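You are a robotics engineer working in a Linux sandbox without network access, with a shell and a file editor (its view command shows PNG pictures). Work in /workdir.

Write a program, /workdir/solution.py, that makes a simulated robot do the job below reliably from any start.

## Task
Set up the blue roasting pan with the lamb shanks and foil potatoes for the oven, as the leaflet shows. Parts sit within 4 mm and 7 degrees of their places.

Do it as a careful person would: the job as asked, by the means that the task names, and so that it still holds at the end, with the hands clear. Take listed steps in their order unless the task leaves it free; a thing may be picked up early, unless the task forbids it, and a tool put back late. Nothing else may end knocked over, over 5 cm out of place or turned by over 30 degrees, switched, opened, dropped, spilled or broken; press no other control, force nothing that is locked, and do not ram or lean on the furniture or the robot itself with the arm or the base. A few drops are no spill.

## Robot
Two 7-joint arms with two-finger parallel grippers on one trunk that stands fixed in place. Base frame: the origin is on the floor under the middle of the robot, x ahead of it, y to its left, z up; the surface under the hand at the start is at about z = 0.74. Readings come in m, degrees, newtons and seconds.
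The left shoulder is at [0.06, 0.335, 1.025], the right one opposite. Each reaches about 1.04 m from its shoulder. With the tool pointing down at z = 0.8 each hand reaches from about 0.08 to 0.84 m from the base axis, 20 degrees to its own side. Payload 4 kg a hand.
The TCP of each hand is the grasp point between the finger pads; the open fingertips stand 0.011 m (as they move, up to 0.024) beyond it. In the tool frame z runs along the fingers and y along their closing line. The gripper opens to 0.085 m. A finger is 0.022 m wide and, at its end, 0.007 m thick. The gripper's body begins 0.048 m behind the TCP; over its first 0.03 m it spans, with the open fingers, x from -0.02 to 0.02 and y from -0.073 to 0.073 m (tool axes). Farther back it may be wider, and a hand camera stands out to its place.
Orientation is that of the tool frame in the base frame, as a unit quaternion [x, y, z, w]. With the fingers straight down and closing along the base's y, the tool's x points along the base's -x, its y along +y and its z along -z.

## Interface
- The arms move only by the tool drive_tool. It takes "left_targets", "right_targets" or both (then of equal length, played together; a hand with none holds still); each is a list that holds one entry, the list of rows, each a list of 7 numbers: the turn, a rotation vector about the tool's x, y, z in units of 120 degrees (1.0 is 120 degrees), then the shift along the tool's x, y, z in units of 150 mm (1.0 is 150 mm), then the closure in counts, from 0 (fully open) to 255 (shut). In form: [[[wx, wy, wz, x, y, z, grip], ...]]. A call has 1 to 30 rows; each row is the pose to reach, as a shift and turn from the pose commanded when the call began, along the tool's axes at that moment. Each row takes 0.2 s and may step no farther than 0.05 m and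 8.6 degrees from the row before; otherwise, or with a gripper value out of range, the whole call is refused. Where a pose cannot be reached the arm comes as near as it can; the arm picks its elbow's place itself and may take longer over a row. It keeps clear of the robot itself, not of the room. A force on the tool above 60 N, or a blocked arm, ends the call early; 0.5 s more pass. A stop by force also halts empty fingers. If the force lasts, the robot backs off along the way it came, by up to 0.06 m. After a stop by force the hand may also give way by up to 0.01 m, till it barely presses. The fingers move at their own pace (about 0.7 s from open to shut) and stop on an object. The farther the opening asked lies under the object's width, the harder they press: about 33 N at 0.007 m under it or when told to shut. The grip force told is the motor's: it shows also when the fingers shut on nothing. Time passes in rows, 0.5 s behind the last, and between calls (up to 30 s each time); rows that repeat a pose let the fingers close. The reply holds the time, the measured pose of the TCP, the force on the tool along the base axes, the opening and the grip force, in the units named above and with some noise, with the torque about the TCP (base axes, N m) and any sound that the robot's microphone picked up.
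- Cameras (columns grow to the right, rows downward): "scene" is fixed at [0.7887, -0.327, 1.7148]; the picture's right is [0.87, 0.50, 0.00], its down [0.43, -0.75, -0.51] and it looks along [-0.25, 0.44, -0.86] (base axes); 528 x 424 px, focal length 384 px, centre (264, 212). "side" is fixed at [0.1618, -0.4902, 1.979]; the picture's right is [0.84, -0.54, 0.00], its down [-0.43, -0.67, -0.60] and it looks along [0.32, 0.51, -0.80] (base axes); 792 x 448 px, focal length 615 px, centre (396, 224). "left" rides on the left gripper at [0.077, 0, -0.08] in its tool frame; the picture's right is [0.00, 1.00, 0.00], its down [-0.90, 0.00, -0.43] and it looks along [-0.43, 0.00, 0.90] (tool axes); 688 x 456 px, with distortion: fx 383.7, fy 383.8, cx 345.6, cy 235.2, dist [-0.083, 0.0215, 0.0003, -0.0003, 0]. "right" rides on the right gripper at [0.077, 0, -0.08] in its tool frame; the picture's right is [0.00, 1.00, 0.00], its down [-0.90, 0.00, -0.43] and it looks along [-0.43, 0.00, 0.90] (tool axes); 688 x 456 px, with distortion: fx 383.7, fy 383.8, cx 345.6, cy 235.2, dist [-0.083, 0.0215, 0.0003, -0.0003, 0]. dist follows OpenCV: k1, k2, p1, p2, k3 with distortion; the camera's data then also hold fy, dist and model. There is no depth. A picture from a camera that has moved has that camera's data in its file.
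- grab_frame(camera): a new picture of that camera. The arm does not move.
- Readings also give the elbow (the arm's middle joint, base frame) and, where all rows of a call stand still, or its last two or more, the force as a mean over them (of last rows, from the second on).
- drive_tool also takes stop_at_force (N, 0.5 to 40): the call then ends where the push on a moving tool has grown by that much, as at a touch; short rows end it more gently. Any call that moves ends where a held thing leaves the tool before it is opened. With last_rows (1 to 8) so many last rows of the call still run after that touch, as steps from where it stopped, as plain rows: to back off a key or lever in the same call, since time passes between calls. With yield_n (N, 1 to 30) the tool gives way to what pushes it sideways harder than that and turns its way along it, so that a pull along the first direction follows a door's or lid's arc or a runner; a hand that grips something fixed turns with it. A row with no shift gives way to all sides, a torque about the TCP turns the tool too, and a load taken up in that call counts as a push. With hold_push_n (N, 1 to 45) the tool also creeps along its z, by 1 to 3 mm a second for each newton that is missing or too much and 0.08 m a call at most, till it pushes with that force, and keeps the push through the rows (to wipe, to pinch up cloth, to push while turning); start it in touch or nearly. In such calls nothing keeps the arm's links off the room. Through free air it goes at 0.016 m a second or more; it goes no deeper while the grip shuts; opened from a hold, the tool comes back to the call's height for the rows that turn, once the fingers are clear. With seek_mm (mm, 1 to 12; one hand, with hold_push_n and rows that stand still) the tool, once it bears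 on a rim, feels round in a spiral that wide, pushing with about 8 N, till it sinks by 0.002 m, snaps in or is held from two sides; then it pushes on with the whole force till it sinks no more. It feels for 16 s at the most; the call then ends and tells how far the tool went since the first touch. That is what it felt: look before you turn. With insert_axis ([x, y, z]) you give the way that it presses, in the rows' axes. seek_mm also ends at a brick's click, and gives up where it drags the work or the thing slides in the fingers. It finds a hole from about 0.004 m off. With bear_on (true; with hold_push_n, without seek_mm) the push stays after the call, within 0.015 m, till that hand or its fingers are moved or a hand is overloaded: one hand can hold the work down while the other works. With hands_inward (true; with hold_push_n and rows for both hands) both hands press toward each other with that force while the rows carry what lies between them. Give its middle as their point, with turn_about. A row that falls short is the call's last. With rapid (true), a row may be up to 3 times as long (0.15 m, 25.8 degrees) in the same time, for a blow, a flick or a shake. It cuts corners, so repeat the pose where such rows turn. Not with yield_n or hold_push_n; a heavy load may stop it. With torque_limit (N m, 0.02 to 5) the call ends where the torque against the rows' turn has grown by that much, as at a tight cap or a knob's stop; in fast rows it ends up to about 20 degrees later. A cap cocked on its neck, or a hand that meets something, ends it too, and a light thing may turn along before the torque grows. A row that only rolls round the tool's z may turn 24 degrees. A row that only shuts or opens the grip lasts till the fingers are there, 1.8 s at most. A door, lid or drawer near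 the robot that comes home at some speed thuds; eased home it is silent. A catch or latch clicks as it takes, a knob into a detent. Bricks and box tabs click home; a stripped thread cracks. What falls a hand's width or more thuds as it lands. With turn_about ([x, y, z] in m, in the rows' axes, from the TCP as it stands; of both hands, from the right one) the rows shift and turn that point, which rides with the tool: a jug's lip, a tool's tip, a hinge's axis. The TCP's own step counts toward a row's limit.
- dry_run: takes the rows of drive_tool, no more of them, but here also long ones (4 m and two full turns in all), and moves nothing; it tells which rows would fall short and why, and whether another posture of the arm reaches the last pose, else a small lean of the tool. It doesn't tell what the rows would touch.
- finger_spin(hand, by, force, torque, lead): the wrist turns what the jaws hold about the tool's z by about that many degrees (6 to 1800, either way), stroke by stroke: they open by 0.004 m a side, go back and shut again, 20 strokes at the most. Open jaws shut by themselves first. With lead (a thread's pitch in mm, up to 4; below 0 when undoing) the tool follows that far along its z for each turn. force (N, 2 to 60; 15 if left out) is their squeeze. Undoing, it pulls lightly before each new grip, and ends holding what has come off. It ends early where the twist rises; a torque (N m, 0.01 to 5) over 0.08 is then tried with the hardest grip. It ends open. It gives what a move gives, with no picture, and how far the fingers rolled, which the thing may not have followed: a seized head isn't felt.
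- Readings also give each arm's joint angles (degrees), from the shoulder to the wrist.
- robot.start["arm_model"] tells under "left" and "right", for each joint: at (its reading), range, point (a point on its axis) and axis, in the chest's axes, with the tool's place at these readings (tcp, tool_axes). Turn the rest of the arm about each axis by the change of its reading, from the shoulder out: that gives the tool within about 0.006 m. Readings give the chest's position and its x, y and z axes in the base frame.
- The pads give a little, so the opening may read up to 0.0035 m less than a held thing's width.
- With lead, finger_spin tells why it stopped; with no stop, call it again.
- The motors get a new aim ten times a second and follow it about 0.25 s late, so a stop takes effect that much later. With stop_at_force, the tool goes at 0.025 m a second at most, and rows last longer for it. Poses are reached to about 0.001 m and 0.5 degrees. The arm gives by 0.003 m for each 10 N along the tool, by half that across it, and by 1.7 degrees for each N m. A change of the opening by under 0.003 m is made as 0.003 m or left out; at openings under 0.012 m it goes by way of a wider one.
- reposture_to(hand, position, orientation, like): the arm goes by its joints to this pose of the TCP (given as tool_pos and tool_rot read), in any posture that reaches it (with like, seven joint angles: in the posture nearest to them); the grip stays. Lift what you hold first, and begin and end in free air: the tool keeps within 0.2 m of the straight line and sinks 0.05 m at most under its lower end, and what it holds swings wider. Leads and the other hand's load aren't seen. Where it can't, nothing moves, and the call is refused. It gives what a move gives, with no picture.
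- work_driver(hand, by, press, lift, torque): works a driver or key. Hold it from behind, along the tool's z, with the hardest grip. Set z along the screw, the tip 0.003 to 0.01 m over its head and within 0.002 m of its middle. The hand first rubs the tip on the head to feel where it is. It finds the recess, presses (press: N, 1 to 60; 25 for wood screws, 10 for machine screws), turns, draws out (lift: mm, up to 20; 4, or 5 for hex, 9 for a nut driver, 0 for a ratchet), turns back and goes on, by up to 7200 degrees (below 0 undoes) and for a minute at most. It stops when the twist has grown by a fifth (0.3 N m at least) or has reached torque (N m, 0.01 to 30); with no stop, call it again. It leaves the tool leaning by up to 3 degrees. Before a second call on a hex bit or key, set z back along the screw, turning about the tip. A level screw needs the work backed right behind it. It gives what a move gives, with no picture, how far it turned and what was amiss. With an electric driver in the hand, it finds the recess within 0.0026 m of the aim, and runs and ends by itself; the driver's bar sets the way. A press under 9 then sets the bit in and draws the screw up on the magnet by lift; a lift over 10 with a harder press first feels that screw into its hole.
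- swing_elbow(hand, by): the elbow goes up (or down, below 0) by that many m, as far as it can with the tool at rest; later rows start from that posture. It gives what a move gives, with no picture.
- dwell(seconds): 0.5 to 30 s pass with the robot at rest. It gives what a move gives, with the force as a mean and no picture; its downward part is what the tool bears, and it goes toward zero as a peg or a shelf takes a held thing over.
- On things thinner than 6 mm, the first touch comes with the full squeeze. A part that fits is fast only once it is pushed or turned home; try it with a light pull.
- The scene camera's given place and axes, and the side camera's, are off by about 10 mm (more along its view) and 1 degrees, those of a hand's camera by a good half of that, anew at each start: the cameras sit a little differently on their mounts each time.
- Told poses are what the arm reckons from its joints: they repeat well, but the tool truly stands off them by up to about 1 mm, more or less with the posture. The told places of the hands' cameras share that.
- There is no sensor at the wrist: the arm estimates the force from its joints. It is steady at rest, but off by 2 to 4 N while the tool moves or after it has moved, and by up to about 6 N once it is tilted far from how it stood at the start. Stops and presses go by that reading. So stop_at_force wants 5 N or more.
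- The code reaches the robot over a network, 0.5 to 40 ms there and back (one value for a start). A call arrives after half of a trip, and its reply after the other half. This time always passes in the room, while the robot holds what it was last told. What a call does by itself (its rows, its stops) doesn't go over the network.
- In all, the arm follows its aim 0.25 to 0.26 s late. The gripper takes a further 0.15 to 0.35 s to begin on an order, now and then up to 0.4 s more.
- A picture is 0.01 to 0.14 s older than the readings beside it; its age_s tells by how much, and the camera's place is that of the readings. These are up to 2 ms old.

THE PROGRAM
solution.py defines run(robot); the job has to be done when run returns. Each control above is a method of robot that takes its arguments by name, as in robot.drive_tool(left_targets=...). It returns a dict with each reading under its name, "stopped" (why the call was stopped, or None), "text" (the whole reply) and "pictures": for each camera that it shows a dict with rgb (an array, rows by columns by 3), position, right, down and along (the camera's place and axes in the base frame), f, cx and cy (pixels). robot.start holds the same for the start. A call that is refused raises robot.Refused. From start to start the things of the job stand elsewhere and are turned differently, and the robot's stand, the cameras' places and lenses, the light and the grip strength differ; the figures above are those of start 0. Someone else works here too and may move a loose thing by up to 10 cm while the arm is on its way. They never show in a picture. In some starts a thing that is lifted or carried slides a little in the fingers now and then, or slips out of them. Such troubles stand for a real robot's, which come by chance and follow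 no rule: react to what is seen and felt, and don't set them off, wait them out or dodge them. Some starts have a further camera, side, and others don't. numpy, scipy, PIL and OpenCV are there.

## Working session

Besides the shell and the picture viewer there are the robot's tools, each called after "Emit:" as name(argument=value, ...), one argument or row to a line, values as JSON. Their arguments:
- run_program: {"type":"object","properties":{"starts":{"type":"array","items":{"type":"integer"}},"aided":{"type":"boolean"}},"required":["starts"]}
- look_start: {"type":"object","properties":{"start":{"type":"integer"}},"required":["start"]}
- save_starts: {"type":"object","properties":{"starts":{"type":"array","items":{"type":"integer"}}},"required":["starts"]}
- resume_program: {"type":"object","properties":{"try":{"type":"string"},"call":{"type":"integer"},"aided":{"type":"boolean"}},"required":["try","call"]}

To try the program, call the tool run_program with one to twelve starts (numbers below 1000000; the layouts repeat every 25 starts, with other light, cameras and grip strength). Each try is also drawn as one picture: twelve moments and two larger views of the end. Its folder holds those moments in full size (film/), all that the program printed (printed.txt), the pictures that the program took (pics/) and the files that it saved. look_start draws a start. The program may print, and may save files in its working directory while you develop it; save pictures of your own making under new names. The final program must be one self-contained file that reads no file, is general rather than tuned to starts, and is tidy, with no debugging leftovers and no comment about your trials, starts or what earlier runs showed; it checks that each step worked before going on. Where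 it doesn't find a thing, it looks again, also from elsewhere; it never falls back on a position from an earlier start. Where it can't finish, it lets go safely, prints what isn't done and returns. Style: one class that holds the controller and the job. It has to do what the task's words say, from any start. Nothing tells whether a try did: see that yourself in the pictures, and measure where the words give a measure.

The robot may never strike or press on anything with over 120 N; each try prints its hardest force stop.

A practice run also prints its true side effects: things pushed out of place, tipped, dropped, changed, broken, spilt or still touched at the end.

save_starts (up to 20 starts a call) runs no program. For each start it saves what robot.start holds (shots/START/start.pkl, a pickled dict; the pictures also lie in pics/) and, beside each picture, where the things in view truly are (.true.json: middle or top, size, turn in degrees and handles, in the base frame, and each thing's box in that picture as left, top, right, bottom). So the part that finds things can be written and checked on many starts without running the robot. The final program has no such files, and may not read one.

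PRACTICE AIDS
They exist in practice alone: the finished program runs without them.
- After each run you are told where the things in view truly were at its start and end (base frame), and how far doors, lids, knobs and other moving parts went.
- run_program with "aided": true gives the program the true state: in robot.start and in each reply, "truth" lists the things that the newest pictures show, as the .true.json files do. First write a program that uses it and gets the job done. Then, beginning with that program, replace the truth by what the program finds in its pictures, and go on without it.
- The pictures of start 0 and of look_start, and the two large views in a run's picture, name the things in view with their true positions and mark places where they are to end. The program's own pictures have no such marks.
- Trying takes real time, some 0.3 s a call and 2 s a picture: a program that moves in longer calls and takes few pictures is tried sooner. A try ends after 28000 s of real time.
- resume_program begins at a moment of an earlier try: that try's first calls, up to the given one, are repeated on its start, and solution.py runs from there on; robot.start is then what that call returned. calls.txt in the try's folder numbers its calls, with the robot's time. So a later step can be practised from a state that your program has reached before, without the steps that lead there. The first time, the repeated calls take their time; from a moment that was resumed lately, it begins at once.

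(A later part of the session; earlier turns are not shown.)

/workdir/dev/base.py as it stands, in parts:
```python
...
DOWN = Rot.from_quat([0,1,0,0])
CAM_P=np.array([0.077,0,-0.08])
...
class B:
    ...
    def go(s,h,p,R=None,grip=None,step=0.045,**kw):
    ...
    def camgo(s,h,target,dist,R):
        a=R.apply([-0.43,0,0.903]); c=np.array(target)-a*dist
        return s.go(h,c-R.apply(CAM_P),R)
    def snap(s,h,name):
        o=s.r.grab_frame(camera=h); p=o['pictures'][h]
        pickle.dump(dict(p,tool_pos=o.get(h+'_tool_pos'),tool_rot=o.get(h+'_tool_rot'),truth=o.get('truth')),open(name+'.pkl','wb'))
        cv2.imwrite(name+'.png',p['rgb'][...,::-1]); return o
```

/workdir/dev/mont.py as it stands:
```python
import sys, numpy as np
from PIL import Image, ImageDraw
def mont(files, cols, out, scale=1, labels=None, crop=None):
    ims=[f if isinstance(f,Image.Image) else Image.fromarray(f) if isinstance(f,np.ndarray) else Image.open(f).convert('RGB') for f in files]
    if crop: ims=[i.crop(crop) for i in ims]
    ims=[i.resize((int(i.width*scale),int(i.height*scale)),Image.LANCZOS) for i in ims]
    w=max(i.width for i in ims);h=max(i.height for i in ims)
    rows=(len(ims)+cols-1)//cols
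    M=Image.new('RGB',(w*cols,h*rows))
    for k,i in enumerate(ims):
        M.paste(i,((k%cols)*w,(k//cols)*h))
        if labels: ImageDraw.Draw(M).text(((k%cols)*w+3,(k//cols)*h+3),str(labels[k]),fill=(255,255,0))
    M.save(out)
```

View /workdir/view/a.png

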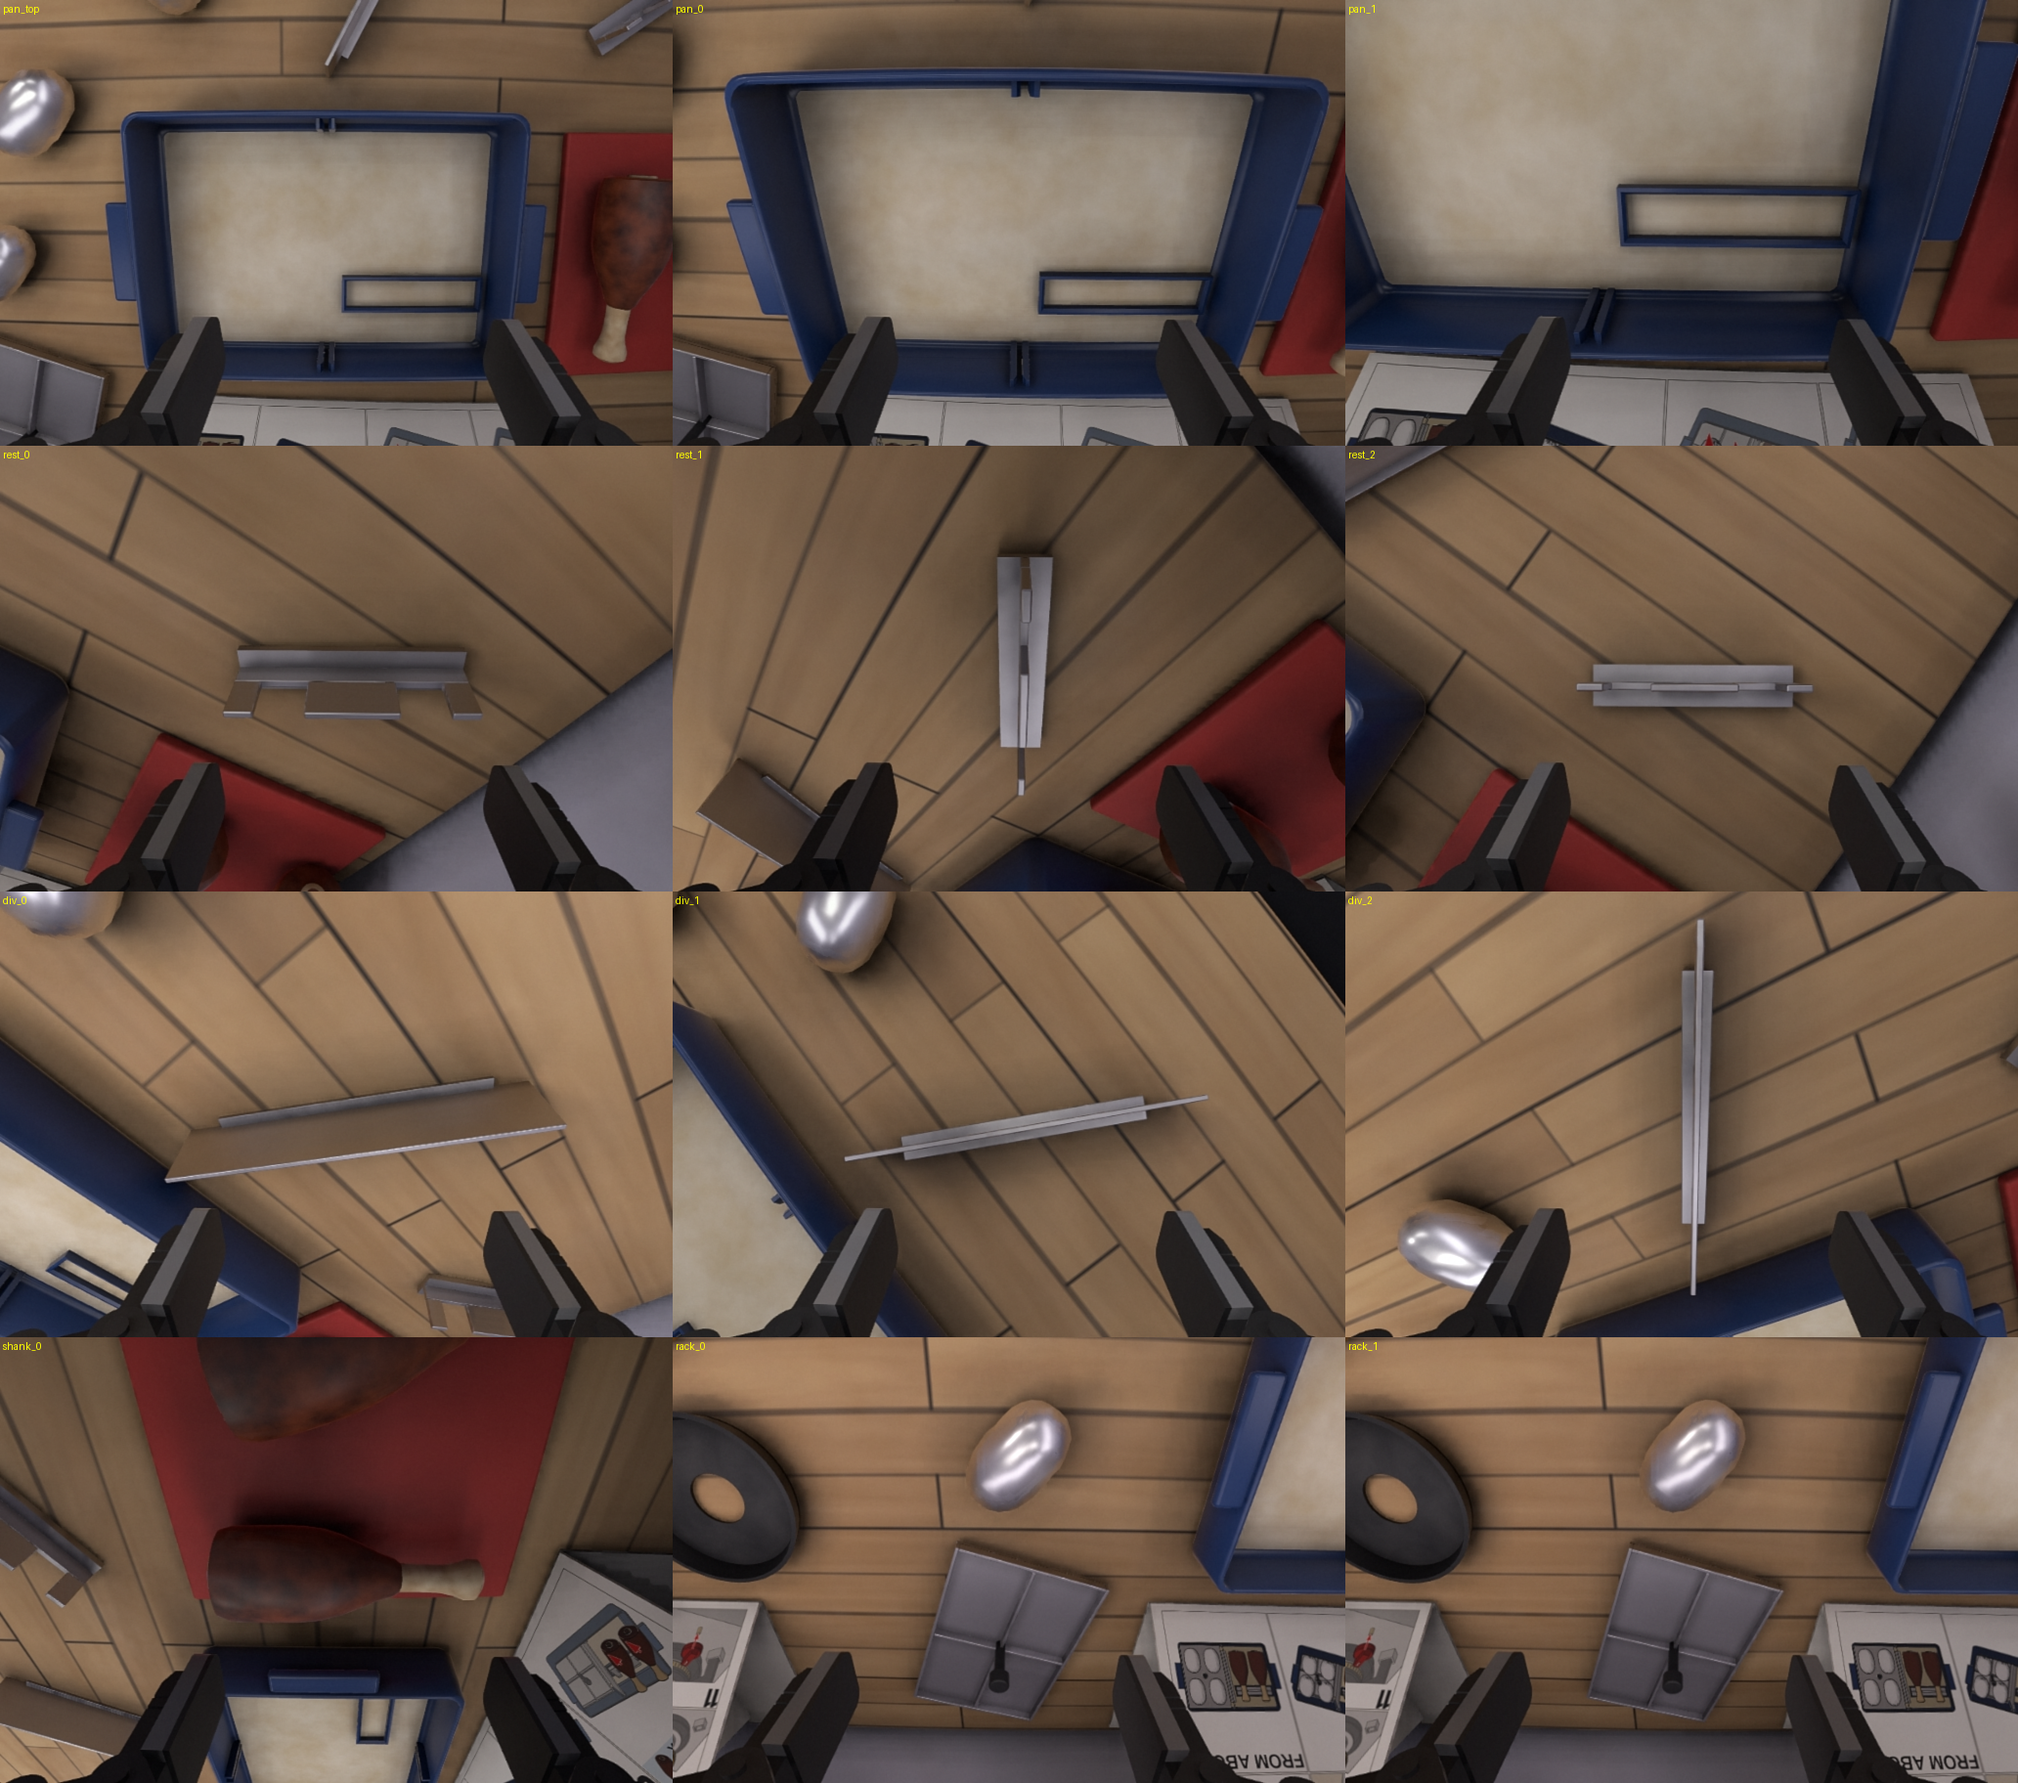

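View /workdir/view/b.png

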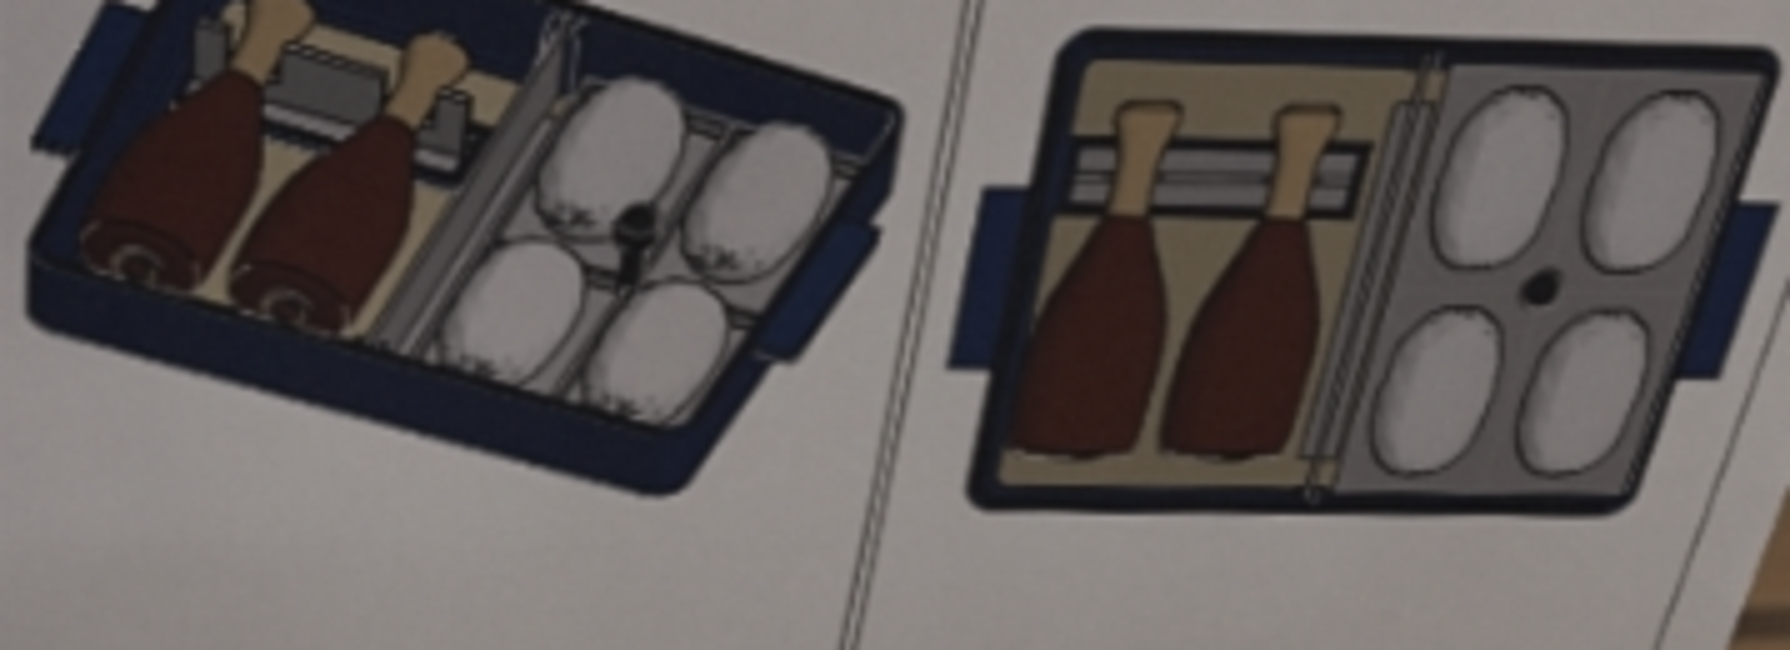

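View /workdir/runs/003_start0/film.png

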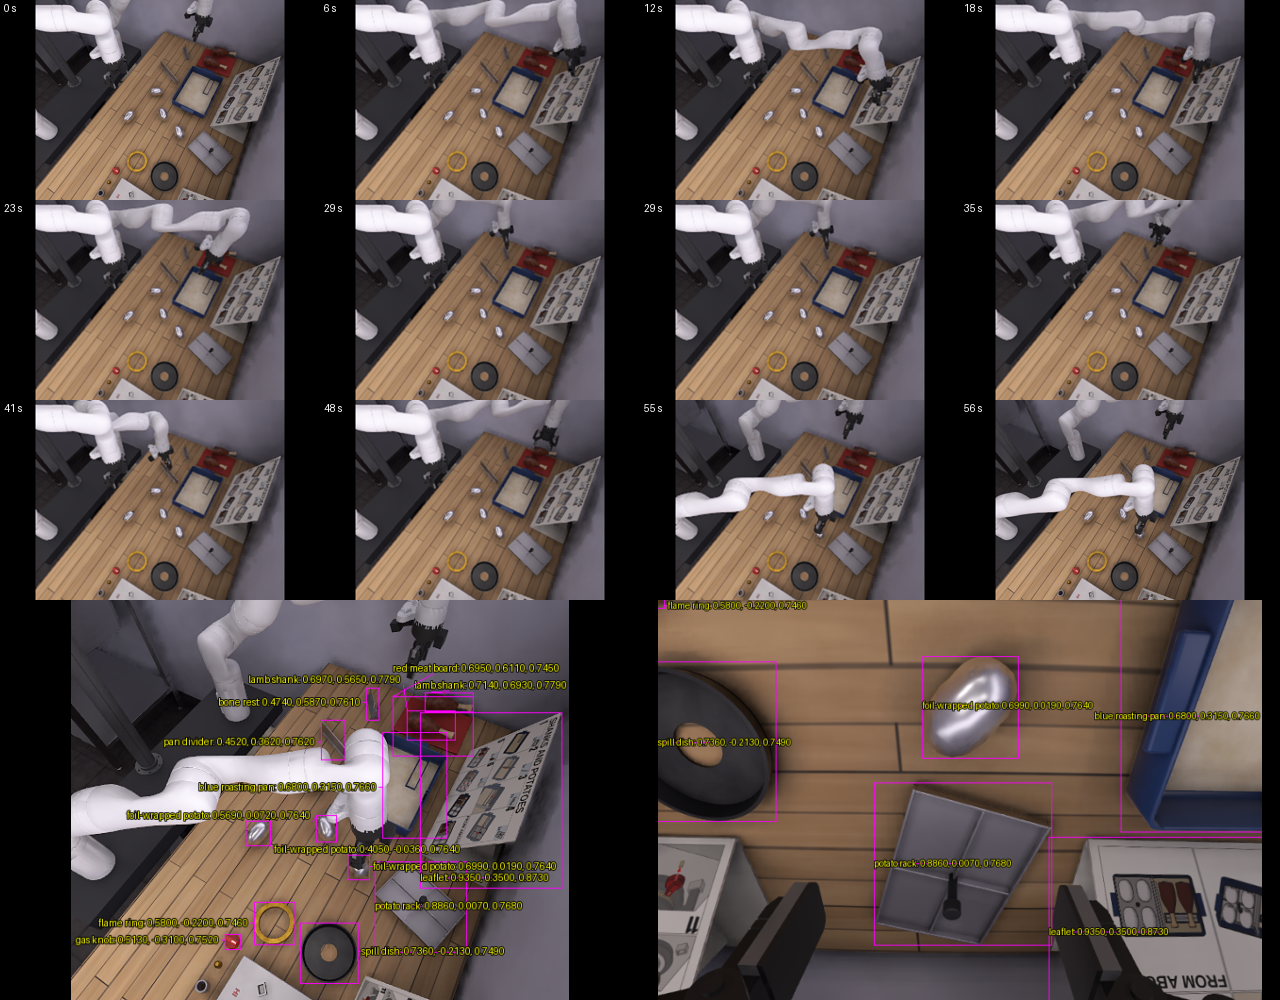

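```bash
cd /workdir; cat > dev/layouts.py <<'E'
import json,pickle,numpy as np
def things(i):
    th={}
    for c in ['scene','side','left','right']:
        try: d=json.load(open(f'/workdir/shots/{i}/pics/000_{c}.true.json'))
        except: continue
        for t in d['things']: th[(t['name'],tuple(t['centre']))]=t
    return [th[k] for k in sorted(th)]
if __name__=='__main__':
  for i in range(27):
    T=things(i); s=''
    for n,a in [('blue roasting pan','P'),('pan divider','D'),('bone rest','B'),('potato rack','R'),('lamb shank','S'),('foil-wrapped potato','p'),('leaflet','L')]:
        for t in T:
            if t['name']==n: s+=f" {a}({t['centre'][0]*1000:.0f},{t['centre'][1]*1000:.0f}" + (f",{t['yaw']:.0f})" if a not in 'p' else ')')+('' if t['foot_top_z'][0]==0.74 else '^')+('' if t['tilt']==0 else f"T{t['tilt']}")
    print(i,s)
  print({(t['name'],tuple(t['size'])) for i in range(40) for t in things(i)})
  for i in range(0,40,3):
    s=pickle.load(open(f'shots/{i}/start.pkl','rb')); p=s['pictures']['left']; print(i,p['rgb'].shape,p['f'],p['cx'],p['cy'],p.get('dist'),p.get('model'),s['chest position'],list(s['pictures']),s['left_joint angles'])
E
python3 dev/layouts.py; python3 -c "
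import sys; sys.path.insert(0,'dev')
from mont import *
mont([f'shots/{i}/pics/000_left.png' for i in range(1,25)],5,'view/a.png',0.58,range(1,25))"
```

```text
0  P(680,315,-90) D(452,362,-118) B(474,587,-55) R(886,7,72) S(697,565,-2)^ S(714,693,15)^ p(405,-36) p(457,188) p(569,72) p(699,19) L(935,350,-92)
1  P(730,315,-90) D(575,351,-8) B(543,616,-68) R(895,-29,2) S(437,537,73) S(777,646,-19)^ p(397,31) p(484,335) p(486,220) p(646,51)
2  P(680,415,-90) D(422,433,107) B(427,745,-178) R(812,96,159) S(421,575,141) S(694,743,4)^ p(463,163) p(464,312) p(471,-9) p(655,150)
3  P(680,315,-90) D(518,274,8) B(415,439,13) R(846,4,-97) S(352,598,24) S(694,643,4)^ p(438,303) p(489,-25) p(493,97) p(665,61)
4  P(680,365,-90) D(511,348,179) B(542,655,-97) R(884,51,-127) S(694,693,4)^ S(734,611,2)^ p(412,434) p(424,259) p(521,127) p(591,-31)
5  D(418,308,-79) B(426,516,-97) R(853,72,-94) S(557,700,177)^ S(665,605,-2)^ p(411,86) p(433,221) p(503,-51) p(647,117)
6  P(680,365,-90) D(482,346,-4) B(397,436,-126) R(818,36,-6) S(356,575,-152) S(593,708,-174)^ p(391,253) p(444,90) p(557,143) p(592,45)
7  P(680,415,-90) D(426,399,15) B(379,571,-174) R(802,151,-92) S(446,772,151) S(694,651,-3)^ p(405,234) p(445,98) p(505,221) p(626,13) L(924,522,-89)
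8  D(433,552,-111) B(456,728,119) R(864,132,-102) S(664,767,22)^ S(693,651,-3)^ p(440,233) p(475,389) p(567,40) p(664,132)
9  P(680,465,-90) D(455,551,-156) B(454,730,8) R(882,185,-91) S(627,856,178)^T35 S(694,700,-3)^ p(412,383) p(479,61) p(540,229) p(613,116)
10  P(680,365,-90) D(420,352,-87) B(487,443,-42) R(782,60,147) S(693,601,-3)^ S(693,693,4)^ p(408,219) p(439,15) p(585,-12) p(612,99)
11  D(501,398,-146) B(504,566,-91) R(886,-41,-90) S(713,547,-3)^ S(729,642,-2)^ p(457,244) p(516,157) p(609,-58) p(709,-7)
12  P(680,415,-90) D(416,412,-86) B(355,621,-99) R(846,107,15) S(673,783,177)^ S(678,668,-5)^ p(406,145) p(490,334) p(597,113) p(626,32)
13  P(680,315,-90) D(397,325,72) B(373,599,136) R(880,46,-88) S(668,677,2)^ S(696,565,0)^ p(440,224) p(550,79) p(581,-73) p(679,-75)
14  D(563,417,172) B(464,536,-163) R(886,101,124) S(544,716,-116) S(763,708,15)^ p(450,425) p(507,-4) p(652,123) p(686,22)
15  P(680,365,-90) D(516,268,162) B(492,553,2) R(855,85,-102) S(693,601,-3)^ S(730,694,-14)^ p(433,35) p(486,125) p(618,-12) p(633,100)
16  P(680,365,-90) D(438,314,-177) B(498,614,78) R(895,50,94) S(415,477,-6) S(754,755,0)^T44 p(452,-49) p(490,152) p(554,-12) p(610,140)
17  P(680,365,-90) D(436,282,88) B(490,410,167) R(884,32,103) S(694,601,-3)^ S(787,694,13)^ p(402,-10) p(460,176) p(599,56) p(637,-36)
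18  P(680,315,-90) D(428,427,55) B(467,592,-124) R(831,43,-94) S(699,567,-5)^ S(701,659,2)^ p(317,178) p(427,290) p(428,73) p(656,-65)
19  D(409,596,8) B(527,450,109) R(848,116,18) S(706,758,6)^ S(709,666,-1)^ p(463,283) p(483,38) p(523,163) p(683,163)
20  P(680,315,-90) D(454,316,-141) B(488,551,13) R(886,-4,36) S(666,672,-13)^ S(693,551,-3)^ p(338,218) p(501,102) p(577,-103) p(696,-16)
21  P(680,365,-90) D(453,314,54) B(466,483,104) R(896,43,148) S(363,662,-28) S(694,601,-3)^ p(482,154) p(487,56) p(677,129) p(715,10) L(930,529,-92)
22  D(466,437,-24) B(569,795,-94) R(916,159,-163) S(462,756,129) S(741,804,4)^ p(541,277) p(589,84) p(728,94) p(761,223)
23  P(730,315,-90) D(587,307,5) B(522,391,100) R(870,-7,90) S(509,537,-177) S(682,672,-5)^ p(504,-102) p(505,227) p(528,21) p(685,23)
24  D(547,325,10) B(429,426,-159) R(908,-23,73) S(484,656,119) S(735,652,1)^ p(439,252) p(490,10) p(600,78) p(662,-68)
25  D(452,362,-118) B(474,587,-55) R(886,7,72) S(697,565,-2)^ S(714,693,15)^ p(405,-36) p(457,188) p(569,72) p(699,19)
26  P(730,315,-90) D(575,351,-8) B(543,616,-67) R(895,-29,2) S(436,537,73) S(777,646,-19)^ p(397,31) p(483,335) p(486,220) p(646,51)
{('inner crown', (0.05, 0.05, 0.016)), ('leaflet', (0.42, 0.193, 0.265)), ('potato rack', (0.134, 0.194, 0.056)), ('red meat board', (0.178, 0.23, 0.01)), ('gas jet', (0.018, 0.018, 0.019)), ('blue draining holder', (0.068, 0.18, 0.032)), ('bone rest', (0.116, 0.024, 0.042)), ('pot support', (0.062, 0.01, 0.07)), ('flame ring', (0.104, 0.104, 0.012)), ('ring cover', (0.108, 0.108, 0.013)), ('gas knob', (0.036, 0.036, 0.025)), ('spill dish', (0.138, 0.138, 0.019)), ('pan divider', (0.016, 0.202, 0.044)), ('lamb shank', (0.159, 0.058, 0.058)), ('gas ring body', (0.208, 0.268, 0.076)), ('foil-wrapped potato', (0.08, 0.052, 0.048)),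 ('blue roasting pan', (0.34, 0.214, 0.052)), ('flame cap', (0.054, 0.054, 0.015))}
0 (456, 688, 3) 383.7 345.6 235.2 [-0.083   0.0215  0.0003 -0.0003  0.    ] radial [-0.0001, -0.0, 1.0249] ['scene', 'right', 'left', 'side'] [2.7, 35.2, 40.8, 73.1, -22.5, 79.6, -143.2]
3 (456, 688, 3) 383.7 345.6 235.2 [-0.083   0.0215  0.0003 -0.0003  0.    ] radial [0.0002, 0.0002, 1.0249] ['scene', 'right', 'left', 'side'] [5.1, 12.9, 27.1, 85.7, -5.9, 82.8, -158.0]
6 (456, 688, 3) 383.7 345.6 235.2 [-0.083   0.0215  0.0003 -0.0003  0.    ] radial [0.0002, -0.0, 1.0248] ['scene', 'right', 'left', 'side'] [12.1, 14.1, 31.7, 87.7, -7.5, 80.3, -159.9]
9 (456, 688, 3) 383.7 345.6 235.2 [-0.083   0.0215  0.0003 -0.0003  0.    ] radial [-0.0001, -0.0, 1.0248] ['scene', 'right', 'left', 'side'] [-11.9, 27.1, 32.5, 80.1, -14.5, 77.0, -135.2]
12 (456, 688, 3) 383.7 345.6 235.2 [-0.083   0.0215  0.0003 -0.0003  0.    ] radial [-0.0001, 0.0001, 1.0249] ['scene', 'right', 'left', 'side'] [-9.4, 28.4, 35.2, 78.4, -16.3, 78.2, -135.4]
15 (456, 688, 3) 383.7 345.6 235.2 [-0.083   0.0215  0.0003 -0.0003  0.    ] radial [-0.0001, -0.0001, 1.0249] ['scene', 'right', 'left', 'side'] [-55.5, 36.7, -95.6, 91.1, 36.6, 92.4, 140.3]
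18 (456, 688, 3) 383.7 345.6 235.2 [-0.083   0.0215  0.0003 -0.0003  0.    ] radial [-0.0001, 0.0001, 1.0248] ['scene', 'right', 'left', 'side'] [10.4, 20.1, 44.3, 91.5, -14.4, 74.3, -143.9]
21 (456, 688, 3) 383.7 345.6 235.2 [-0.083   0.0215  0.0003 -0.0003  0.    ] radial [0.0001, -0.0, 1.0248] ['scene', 'right', 'left', 'side'] [0.9, 33.9, 45.6, 72.4, -23.7, 83.1, -137.6]
24 (456, 688, 3) 383.7 345.6 235.2 [-0.083   0.0215  0.0003 -0.0003  0.    ] radial [-0.0002, 0.0001, 1.0246] ['scene', 'right', 'left', 'side'] [27.2, 8.5, 47.0, 92.9, -6.3, 81.3, -159.6]
27 (456, 688, 3) 383.7 345.6 235.2 [-0.083   0.0215  0.0003 -0.0003  0.    ] radial [0.0, 0.0002, 1.025] ['scene', 'right', 'left', 'side'] [-3.8, 30.5, 39.6, 77.3, -19.3, 79.0, -136.8]
30 (456, 688, 3) 383.7 345.6 235.2 [-0.083   0.0215  0.0003 -0.0003  0.    ] radial [-0.0, -0.0, 1.0248] ['scene', 'right', 'left', 'side'] [118.4, -45.4, 79.9, 94.9, 44.7, 93.6, 140.9]
33 (456, 688, 3) 383.7 345.6 235.2 [-0.083   0.0215  0.0003 -0.0003  0.    ] radial [-0.0001, -0.0, 1.0249] ['scene', 'right', 'left', 'side'] [-18.0, 3.1, 17.0, 95.9, -1.0, 81.0, -144.8]
36 (456, 688, 3) 383.7 345.6 235.2 [-0.083   0.0215  0.0003 -0.0003  0.    ] radial [0.0, -0.0001, 1.025] ['scene', 'right', 'left', 'side'] [29.5, 22.5, 67.3, 82.3, -20.7, 88.6, -143.4]
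39 (456, 688, 3) 383.7 345.6 235.2 [-0.083   0.0215  0.0003 -0.0003  0.    ] radial [-0.0002, 0.0, 1.0248] ['scene', 'right', 'left', 'side'] [0.4, 18.1, 34.7, 80.7, -10.2, 84.3, -146.0]
```

View /workdir/view/a.png

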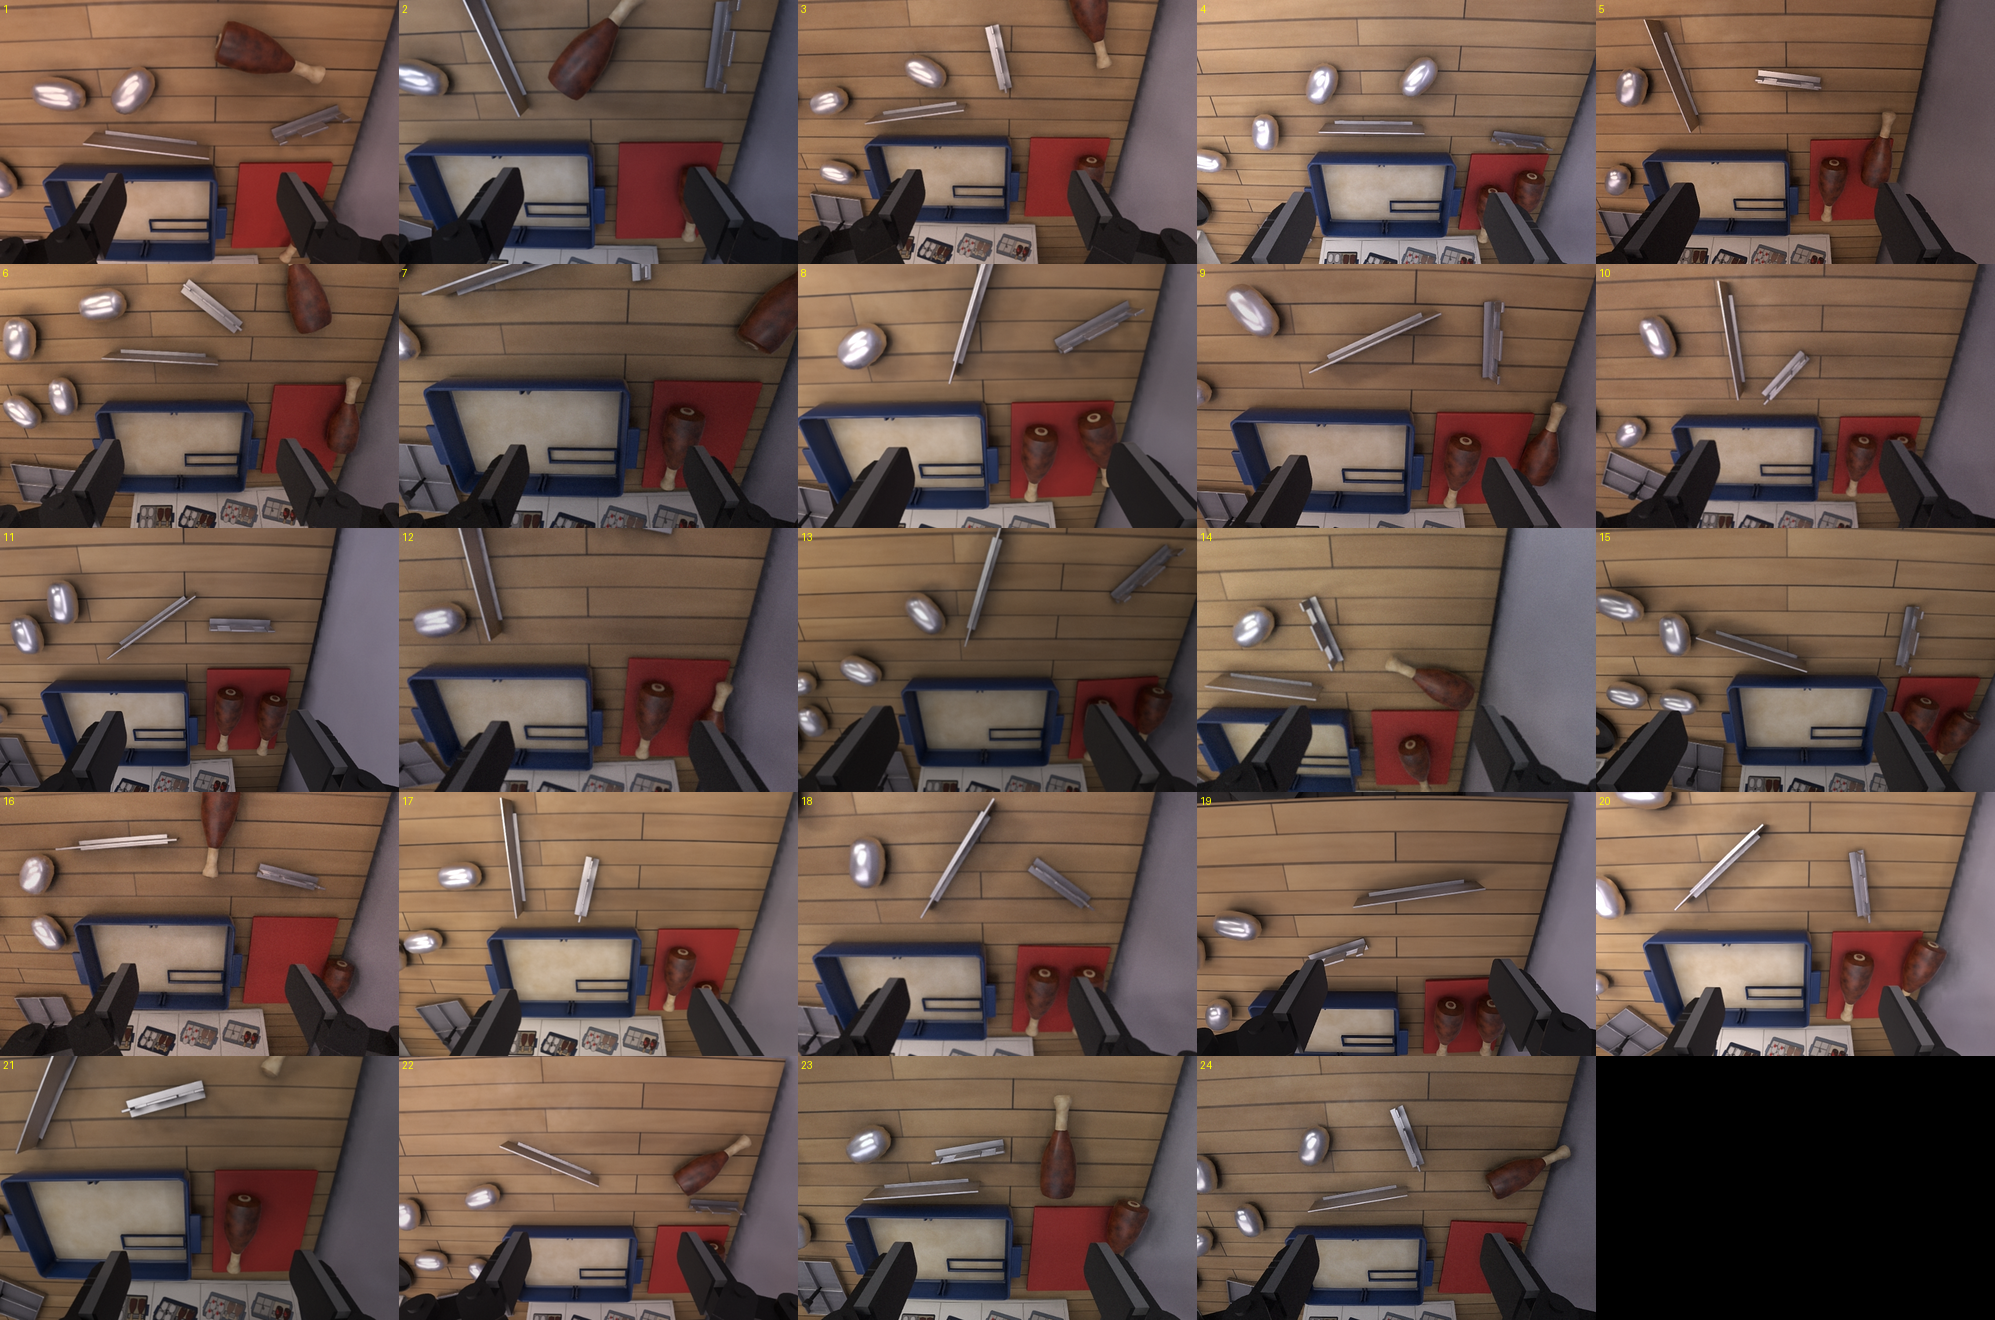

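```bash
cd /workdir; python3 - <<'E'
import pickle,numpy as np
from scipy.spatial.transform import Rotation as Rot
np.set_printoptions(precision=4,suppress=True,linewidth=200)
for i in range(0,40):
    s=pickle.load(open(f'shots/{i}/start.pkl','rb')); p=s['pictures']['left']
    R=Rot.from_quat(s['left_tool_rot']); 
    print(i,R.inv().apply(p['position']-np.array(s['left_tool_pos'])) if i<6 else '',R.inv().apply(p['along']) if i<6 else '', p['f'], 'side' in s['pictures'], np.round(s['left_joint angles']).astype(int), np.round(s['left_elbow'],2), np.round(s['right_joint angles']).astype(int), np.round(s['right_tool_pos'],2))
E
cat runs/003_start0/calls.txt | head -8; ls runs/003_start0/film; cat runs/003_start0/pics/003_left.json
```

```text
0 [ 0.0779 -0.0003 -0.0798] [-0.4308  0.0016  0.9025] 383.7 True [   3   35   41   73  -22   80 -143] [0.31 0.32 1.37] [ 48  22   1  79   0  80 133] [0.38 0.01 1.05]
1 [ 0.0767 -0.001  -0.0797] [-0.4297 -0.0006  0.903 ] 383.7 True [  26   27   60   93  -24   75 -142] [0.24 0.25 1.4 ] [ 14  36 -25  70  14  77 142] [ 0.54 -0.08  0.99]
2 [ 0.0777  0.0011 -0.0791] [-0.4303  0.      0.9027] 383.7 True [ -14   28   28   82  -13   73 -138] [0.25 0.38 1.39] [ 43  19  -2  81   1  80 134] [ 0.38 -0.01  1.06]
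3 [ 0.0749 -0.0014 -0.0775] [-0.4301 -0.0023  0.9028] 383.7 True [   5   13   27   86   -6   83 -158] [0.16 0.33 1.43] [ 40  18  -6  85   2  77 134] [ 0.38 -0.03  1.04]
4 [ 0.0753  0.0003 -0.0799] [-0.4312 -0.0005  0.9023] 383.7 True [  40    9   61   92   -8   83 -158] [0.12 0.29 1.44] [ 44  20  -2  80   1  80 134] [ 0.38 -0.01  1.06]
5 [ 0.0783  0.0006 -0.0799] [-0.4304 -0.0008  0.9026] 383.7 True [   3   14   42   84  -10   85 -141] [0.17 0.33 1.43] [ 48  23  -1  70   0  87 131] [0.38 0.03 1.09]
6   383.7 True [  12   14   32   88   -8   80 -160] [0.17 0.31 1.43] [ 46  20   0  77   0  83 134] [0.38 0.   1.07]
7   383.7 True [   2   34   43   77  -23   77 -139] [0.3  0.33 1.37] [ 50  25   1  80   0  76 132] [0.38 0.03 1.02]
8   383.7 True [ -11   28   34   79  -16   78 -134] [0.26 0.37 1.39] [  19   31   56   83  -26   80 -142] [ 0.52 -0.45  1.02]
9   383.7 True [ -12   27   32   80  -14   77 -135] [0.25 0.38 1.4 ] [ 46  37  -1  53   0  90 134] [0.45 0.08 1.05]
10   383.7 True [   2   10   29   91   -5   80 -153] [0.14 0.33 1.44] [ 46  19   0  75   0  85 134] [ 0.38 -0.01  1.09]
11   383.7 True [   2   18   34   80  -10   84 -149] [0.2  0.33 1.42] [ 20  26 -22  82  10  74 138] [ 0.45 -0.07  1.01]
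12   383.7 True [  -9   28   35   78  -16   78 -135] [0.26 0.37 1.39] [  14   28   54   71  -22   92 -144] [ 0.51 -0.47  1.09]
13   383.7 True [121 -47  69  95  44 102 130] [0.23 0.58 1.32] [ 22  25 -19  79   8  76 139] [ 0.46 -0.06  1.02]
14   383.7 True [ -27   27   24   77  -11   78 -129] [0.23 0.42 1.4 ] [ 46  20  -1  77   0  82 134] [0.38 0.   1.07]
15   383.7 True [-56  37 -96  91  37  92 140] [0.19 0.54 1.37] [ 38  18  -8  84   2  78 135] [ 0.37 -0.03  1.05]
16   383.7 True [   6   20   34   81  -11   82 -152] [0.21 0.32 1.42] [ 45  22  -1  89   0  68 134] [ 0.38 -0.01  0.99]
17   383.7 True [  31   21   67   84  -19   88 -144] [0.2  0.26 1.42] [ 38  19  -7  90   2  72 135] [ 0.37 -0.03  1.02]
18   383.7 True [  10   20   44   92  -14   74 -144] [0.21 0.31 1.42] [ 45  24  -3  85   1  71 132] [0.38 0.01 1.  ]
19   383.7 True [ -23   14   18   96   -4   71 -138] [0.15 0.38 1.43] [ 47  22   0  81   0  77 133] [0.38 0.01 1.04]
20   383.7 True [   9   18   34   87  -10   77 -154] [0.2  0.31 1.42] [ 43  18  -2  79   1  83 135] [ 0.38 -0.02  1.08]
21   383.7 True [   1   34   46   72  -24   83 -138] [0.3  0.33 1.37] [ 44  21  -2  87   1  72 134] [ 0.38 -0.01  1.01]
22   383.7 True [  -4   13   35   84   -8   85 -142] [0.16 0.34 1.43] [  15   31   52   85  -25   76 -141] [ 0.52 -0.46  0.99]
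23   383.7 True [  10   22   36   84  -13   78 -153] [0.22 0.31 1.42] [ 42  19  -3  86   1  75 135] [ 0.38 -0.02  1.03]
24   383.7 True [  27    8   47   93   -6   81 -160] [0.12 0.31 1.44] [  11   28   52   79  -22   83 -140] [ 0.5  -0.5   1.04]
25   383.7 True [  23   18   49   90  -14   78 -152] [0.19 0.29 1.42] [   3   27   42   82  -18   78 -140] [ 0.49 -0.52  1.02]
26   383.7 True [  13   18   34   88  -10   78 -158] [0.19 0.31 1.43] [ 41  16  -3  81   1  82 136] [ 0.37 -0.04  1.08]
27   383.7 True [  -4   30   40   77  -19   79 -137] [0.28 0.35 1.38] [ 48  24   0  82   0  74 132] [0.38 0.02 1.01]
28   383.7 True [  -5   29   39   74  -18   83 -138] [0.27 0.36 1.39] [ 40  20  -5  90   2  71 134] [ 0.38 -0.03  1.01]
29   383.7 True [   9   15   30   88   -8   79 -158] [0.17 0.32 1.43] [ 26  28 -15  80   7  74 138] [ 0.46 -0.04  1.  ]
30   383.7 True [118 -45  80  95  45  94 141] [0.21 0.59 1.32] [ 47  20   1  78   0  82 134] [ 0.38 -0.    1.06]
31   383.7 True [  28   28   61   94  -25   74 -143] [0.24 0.24 1.39] [ 50  22   4  72  -2  87 134] [0.38 0.02 1.09]
32   383.7 True [  25   25   59   94  -22   74 -142] [0.23 0.26 1.4 ] [ 52  25   4  68  -2  88 131] [0.37 0.05 1.08]
33   383.7 True [ -18    3   17   96   -1   81 -145] [0.08 0.34 1.45] [ 52  30   0  82   0  68 128] [0.37 0.06 0.96]
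34   383.7 True [  -9   24   36   72  -14   89 -138] [0.23 0.36 1.41] [ 49  37   6  55  -3  88 136] [0.45 0.08 1.04]
35   383.7 True [  28   12   54   92  -10   81 -153] [0.14 0.29 1.44] [   9   28   52   75  -22   87 -139] [ 0.5  -0.51  1.07]
36   383.7 True [  30   22   67   82  -21   89 -143] [0.21 0.26 1.41] [   2   26   41   78  -17   82 -142] [ 0.5  -0.52  1.04]
37   383.7 True [  46   20   84   93  -20   85 -141] [0.17 0.23 1.42] [ 45  20  -1  77   0  83 134] [ 0.38 -0.    1.07]
38   383.7 True [-44  27 -72  92  26  80 149] [0.19 0.47 1.4 ] [ 10  36 -31  70  18  79 140] [ 0.54 -0.09  1.  ]
39   383.7 True [   0   18   35   81  -10   84 -146] [0.19 0.34 1.42] [  22   32   63   78  -28   87 -141] [ 0.52 -0.45  1.05]
1 1.5 s drive_tool
2 3.2 s drive_tool
3 3.2 s grab_frame
4 6.1 s drive_tool
5 6.1 s grab_frame
6 8.1 s drive_tool
7 8.1 s grab_frame
8 10.7 s drive_tool
00_0s.png
01_6s.png
02_12s.png
03_18s.png
04_23s.png
05_29s.png
06_29s.png
07_35s.png
08_41s.png
09_48s.png
10_55s.png
11_56s.png
{"position": [0.658, 0.3493, 1.0204], "right": [-0.0029, 1.0, 0.0034], "down": [0.4943, -0.0016, 0.8693], "along": [0.8693, 0.0042, -0.4943], "f": 383.7, "cx": 345.6, "cy": 235.2, "fy": 383.8, "dist": [-0.083, 0.0215, 0.0003, -0.0003, 0], "model": "radial", "age_s": 0.031}
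```

```bash
cd /workdir; cat >> dev/base.py <<'E'
class Kin:
    def __init__(s,start,h):
        m=start['arm_model'][h]; s.q0=np.radians(m['at']); s.lim=np.radians(m['range'])
        c=np.array(start['chest position']); s.pt=np.array(m['point'])+c; s.ax=np.array(m['axis']); s.ax/=np.linalg.norm(s.ax,axis=1)[:,None]
        s.tcp=np.array(m['tcp'])+c; s.R=Rot.from_matrix(np.array(m['tool_axes']).T).as_matrix()
    def fk(s,q):
        R=np.eye(3); t=np.zeros(3); P=[];A=[]
        for i in range(7):
            p=R@s.pt[i]+t; a=R@s.ax[i]; P.append(p);A.append(a)
            Q=cv2.Rodrigues(a*(q[i]-s.q0[i]))[0]; R=Q@R; t=Q@(t-p)+p
        return R@s.tcp+t,R@s.R,np.array(P),np.array(A)
    def ik(s,p,R,q,qn=None,it=60):
        q=np.array(q,float)
        for k in range(it):
            x,Rx,P,A=s.fk(q)
            e=np.r_[p-x,0.3*cv2.Rodrigues(R@Rx.T)[0].ravel()]
            J=np.vstack([np.cross(A,x-P).T,0.3*A.T])
            Ji=J.T@np.linalg.inv(J@J.T+1e-4*np.eye(6))
            d=Ji@e
            if qn is not None and k<it-10:
                g=np.zeros(7); g[2]=qn-q[2]; d+=0.5*(np.eye(7)-Ji@J)@g
            q=np.clip(q+d*min(1,0.3/max(1e-9,abs(d).max())),s.lim[:,0],s.lim[:,1])
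        return q,np.linalg.norm(e)
def ori(yaw,tilt=0,az=0):
    a=np.radians(az); return Rot.from_rotvec(np.radians(tilt)*np.array([np.sin(a),-np.cos(a),0]))*Rot.from_euler('z',yaw,degrees=True)*DOWN
def repo(b,h,p,R,q3=0):
    k=Kin(b.r.start,h); p=np.array(p,float); sg=1 if h=='left' else -1
    az=np.arctan2(p[1]-sg*0.335,p[0]-0.06)
    best=None
    for q7 in(-2,0,2):
        q,e=k.ik(p,R.as_matrix(),[-sg*az,0.6,0,1.3,0,1.2,q7],np.radians(q3))
        if best is None or e<best[1]-1e-4: best=(q,e)
    q,e=best
    print('repo',h,np.round(np.degrees(q)),e)
    o=b.r.reposture_to(hand=h,position=[float(v) for v in p],orientation=[float(v) for v in R.as_quat()],like=[float(v) for v in np.degrees(q)])
    b.pose[h]=(p,R); print('  ->',o[h+'_joint angles'],o[h+'_tool_pos'],o['time_s'],o['stopped']); return o
E
cat dev/base.py > solution.py; cat >> solution.py <<'E'
def run(robot):
    b=B(robot)
    repo(b,'right',[0.4,-0.35,1.05],ori(180))
    h='left'
    o=repo(b,h,[0.55,0.35,1.02],ori(180)); print(o['text'])
    P=np.array([0.68,0.315,0.76])
    def shot(n,t,d,R):
        b.camgo(h,t,d,R); b.snap(h,n)
    shot('p0',P,0.30,ori(180,25)); shot('p1',P,0.24,ori(180,10)); shot('p2',P,0.30,ori(100,15)); shot('p3',P+[0,.06,0],0.2,ori(90,0))
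    shot('p4',P,0.3,ori(180,15)); shot('p5',P,0.30,ori(260,15)); shot('p6',P+[0,-.04,0],0.22,ori(270,0))
    shot('p7',P+[-0.09,0,0],0.17,ori(180,0)); shot('p8',P+[0.06,0.06,0],0.17,ori(180,25))
    shot('p9',P+[0.09,0,0.02],0.16,ori(200,25))
    b.go(h,[0.6,0.5,1.0],ori(180,10))
    S=np.array([0.697,0.565,0.779])
    shot('s0',S,0.2,ori(180,25)); shot('s1',S+[0,0.06,0],0.28,ori(180,25)); shot('s2',S+[0,0.0,0],0.22,ori(270,15)); shot('s3',S,0.22,ori(240,30,60))
    b.go(h,[0.5,0.5,1.0],ori(180,10))
    shot('w0',[0.45,0.62,0.74],0.35,ori(180,25))
    Bn=np.array([0.474,0.587,0.76])
    shot('b0',Bn,0.17,ori(215,-15,35)); shot('b1',Bn,0.17,ori(125,0))
    shot('d0',[0.452,0.362,0.76],0.2,ori(152,0)); shot('d1',[0.452,0.362,0.76],0.22,ori(242,-15,62))
    Q=np.array([0.457,0.188,0.764])
    shot('q0',Q,0.18,ori(211,25,31)); shot('q1',Q,0.18,ori(121,-20,-59));shot('q2',Q,0.18,ori(211,0))
    b.go(h,[0.6,0.1,1.0],ori(160,20,-20))
    K=np.array([0.886,0.007,0.77])
    shot('r0',K,0.25,ori(160,55,-20)); shot('r1',K,0.18,ori(160,45,-20)); shot('r2',K,0.2,ori(90,45,-20)); shot('r3',K,0.22,ori(40,45,-20))
    b.go(h,[0.6,0.1,1.0],ori(160,20,-20))
    # leaflet, last panel
    L=np.array([0.868,0.205,0.79])
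    b.go(h,[0.75,0.22,0.95],ori(180,60))
    shot('l0',L,0.2,ori(180,85)); shot('l1',L,0.15,ori(180,80))
    b.go(h,[0.6,0.25,1.0],ori(180,30))
    # gripper profile from the right camera
    b.go(h,[0.55,0.1,0.9],ori(270,0))
    R=ori(270,70,90)
    a=R.apply([-0.43,0,0.903]); c=np.array([0.55,0.1,0.97])-a*0.3
    repo(b,'right',c-R.apply(CAM_P),R)
    for g in (0,50,90,160,255):
        o=b.go(h,b.pose[h][0],grip=g); o=robot.dwell(seconds=1); print(g,o['left_opening']); b.snap('right',f'g{g}'); b.snap('left',f'lg{g}')
    b.go(h,[0.55,0.1,0.9],ori(180,0),grip=0); robot.dwell(seconds=1); b.snap('right','gside')
E
```

```text
(no output)
```

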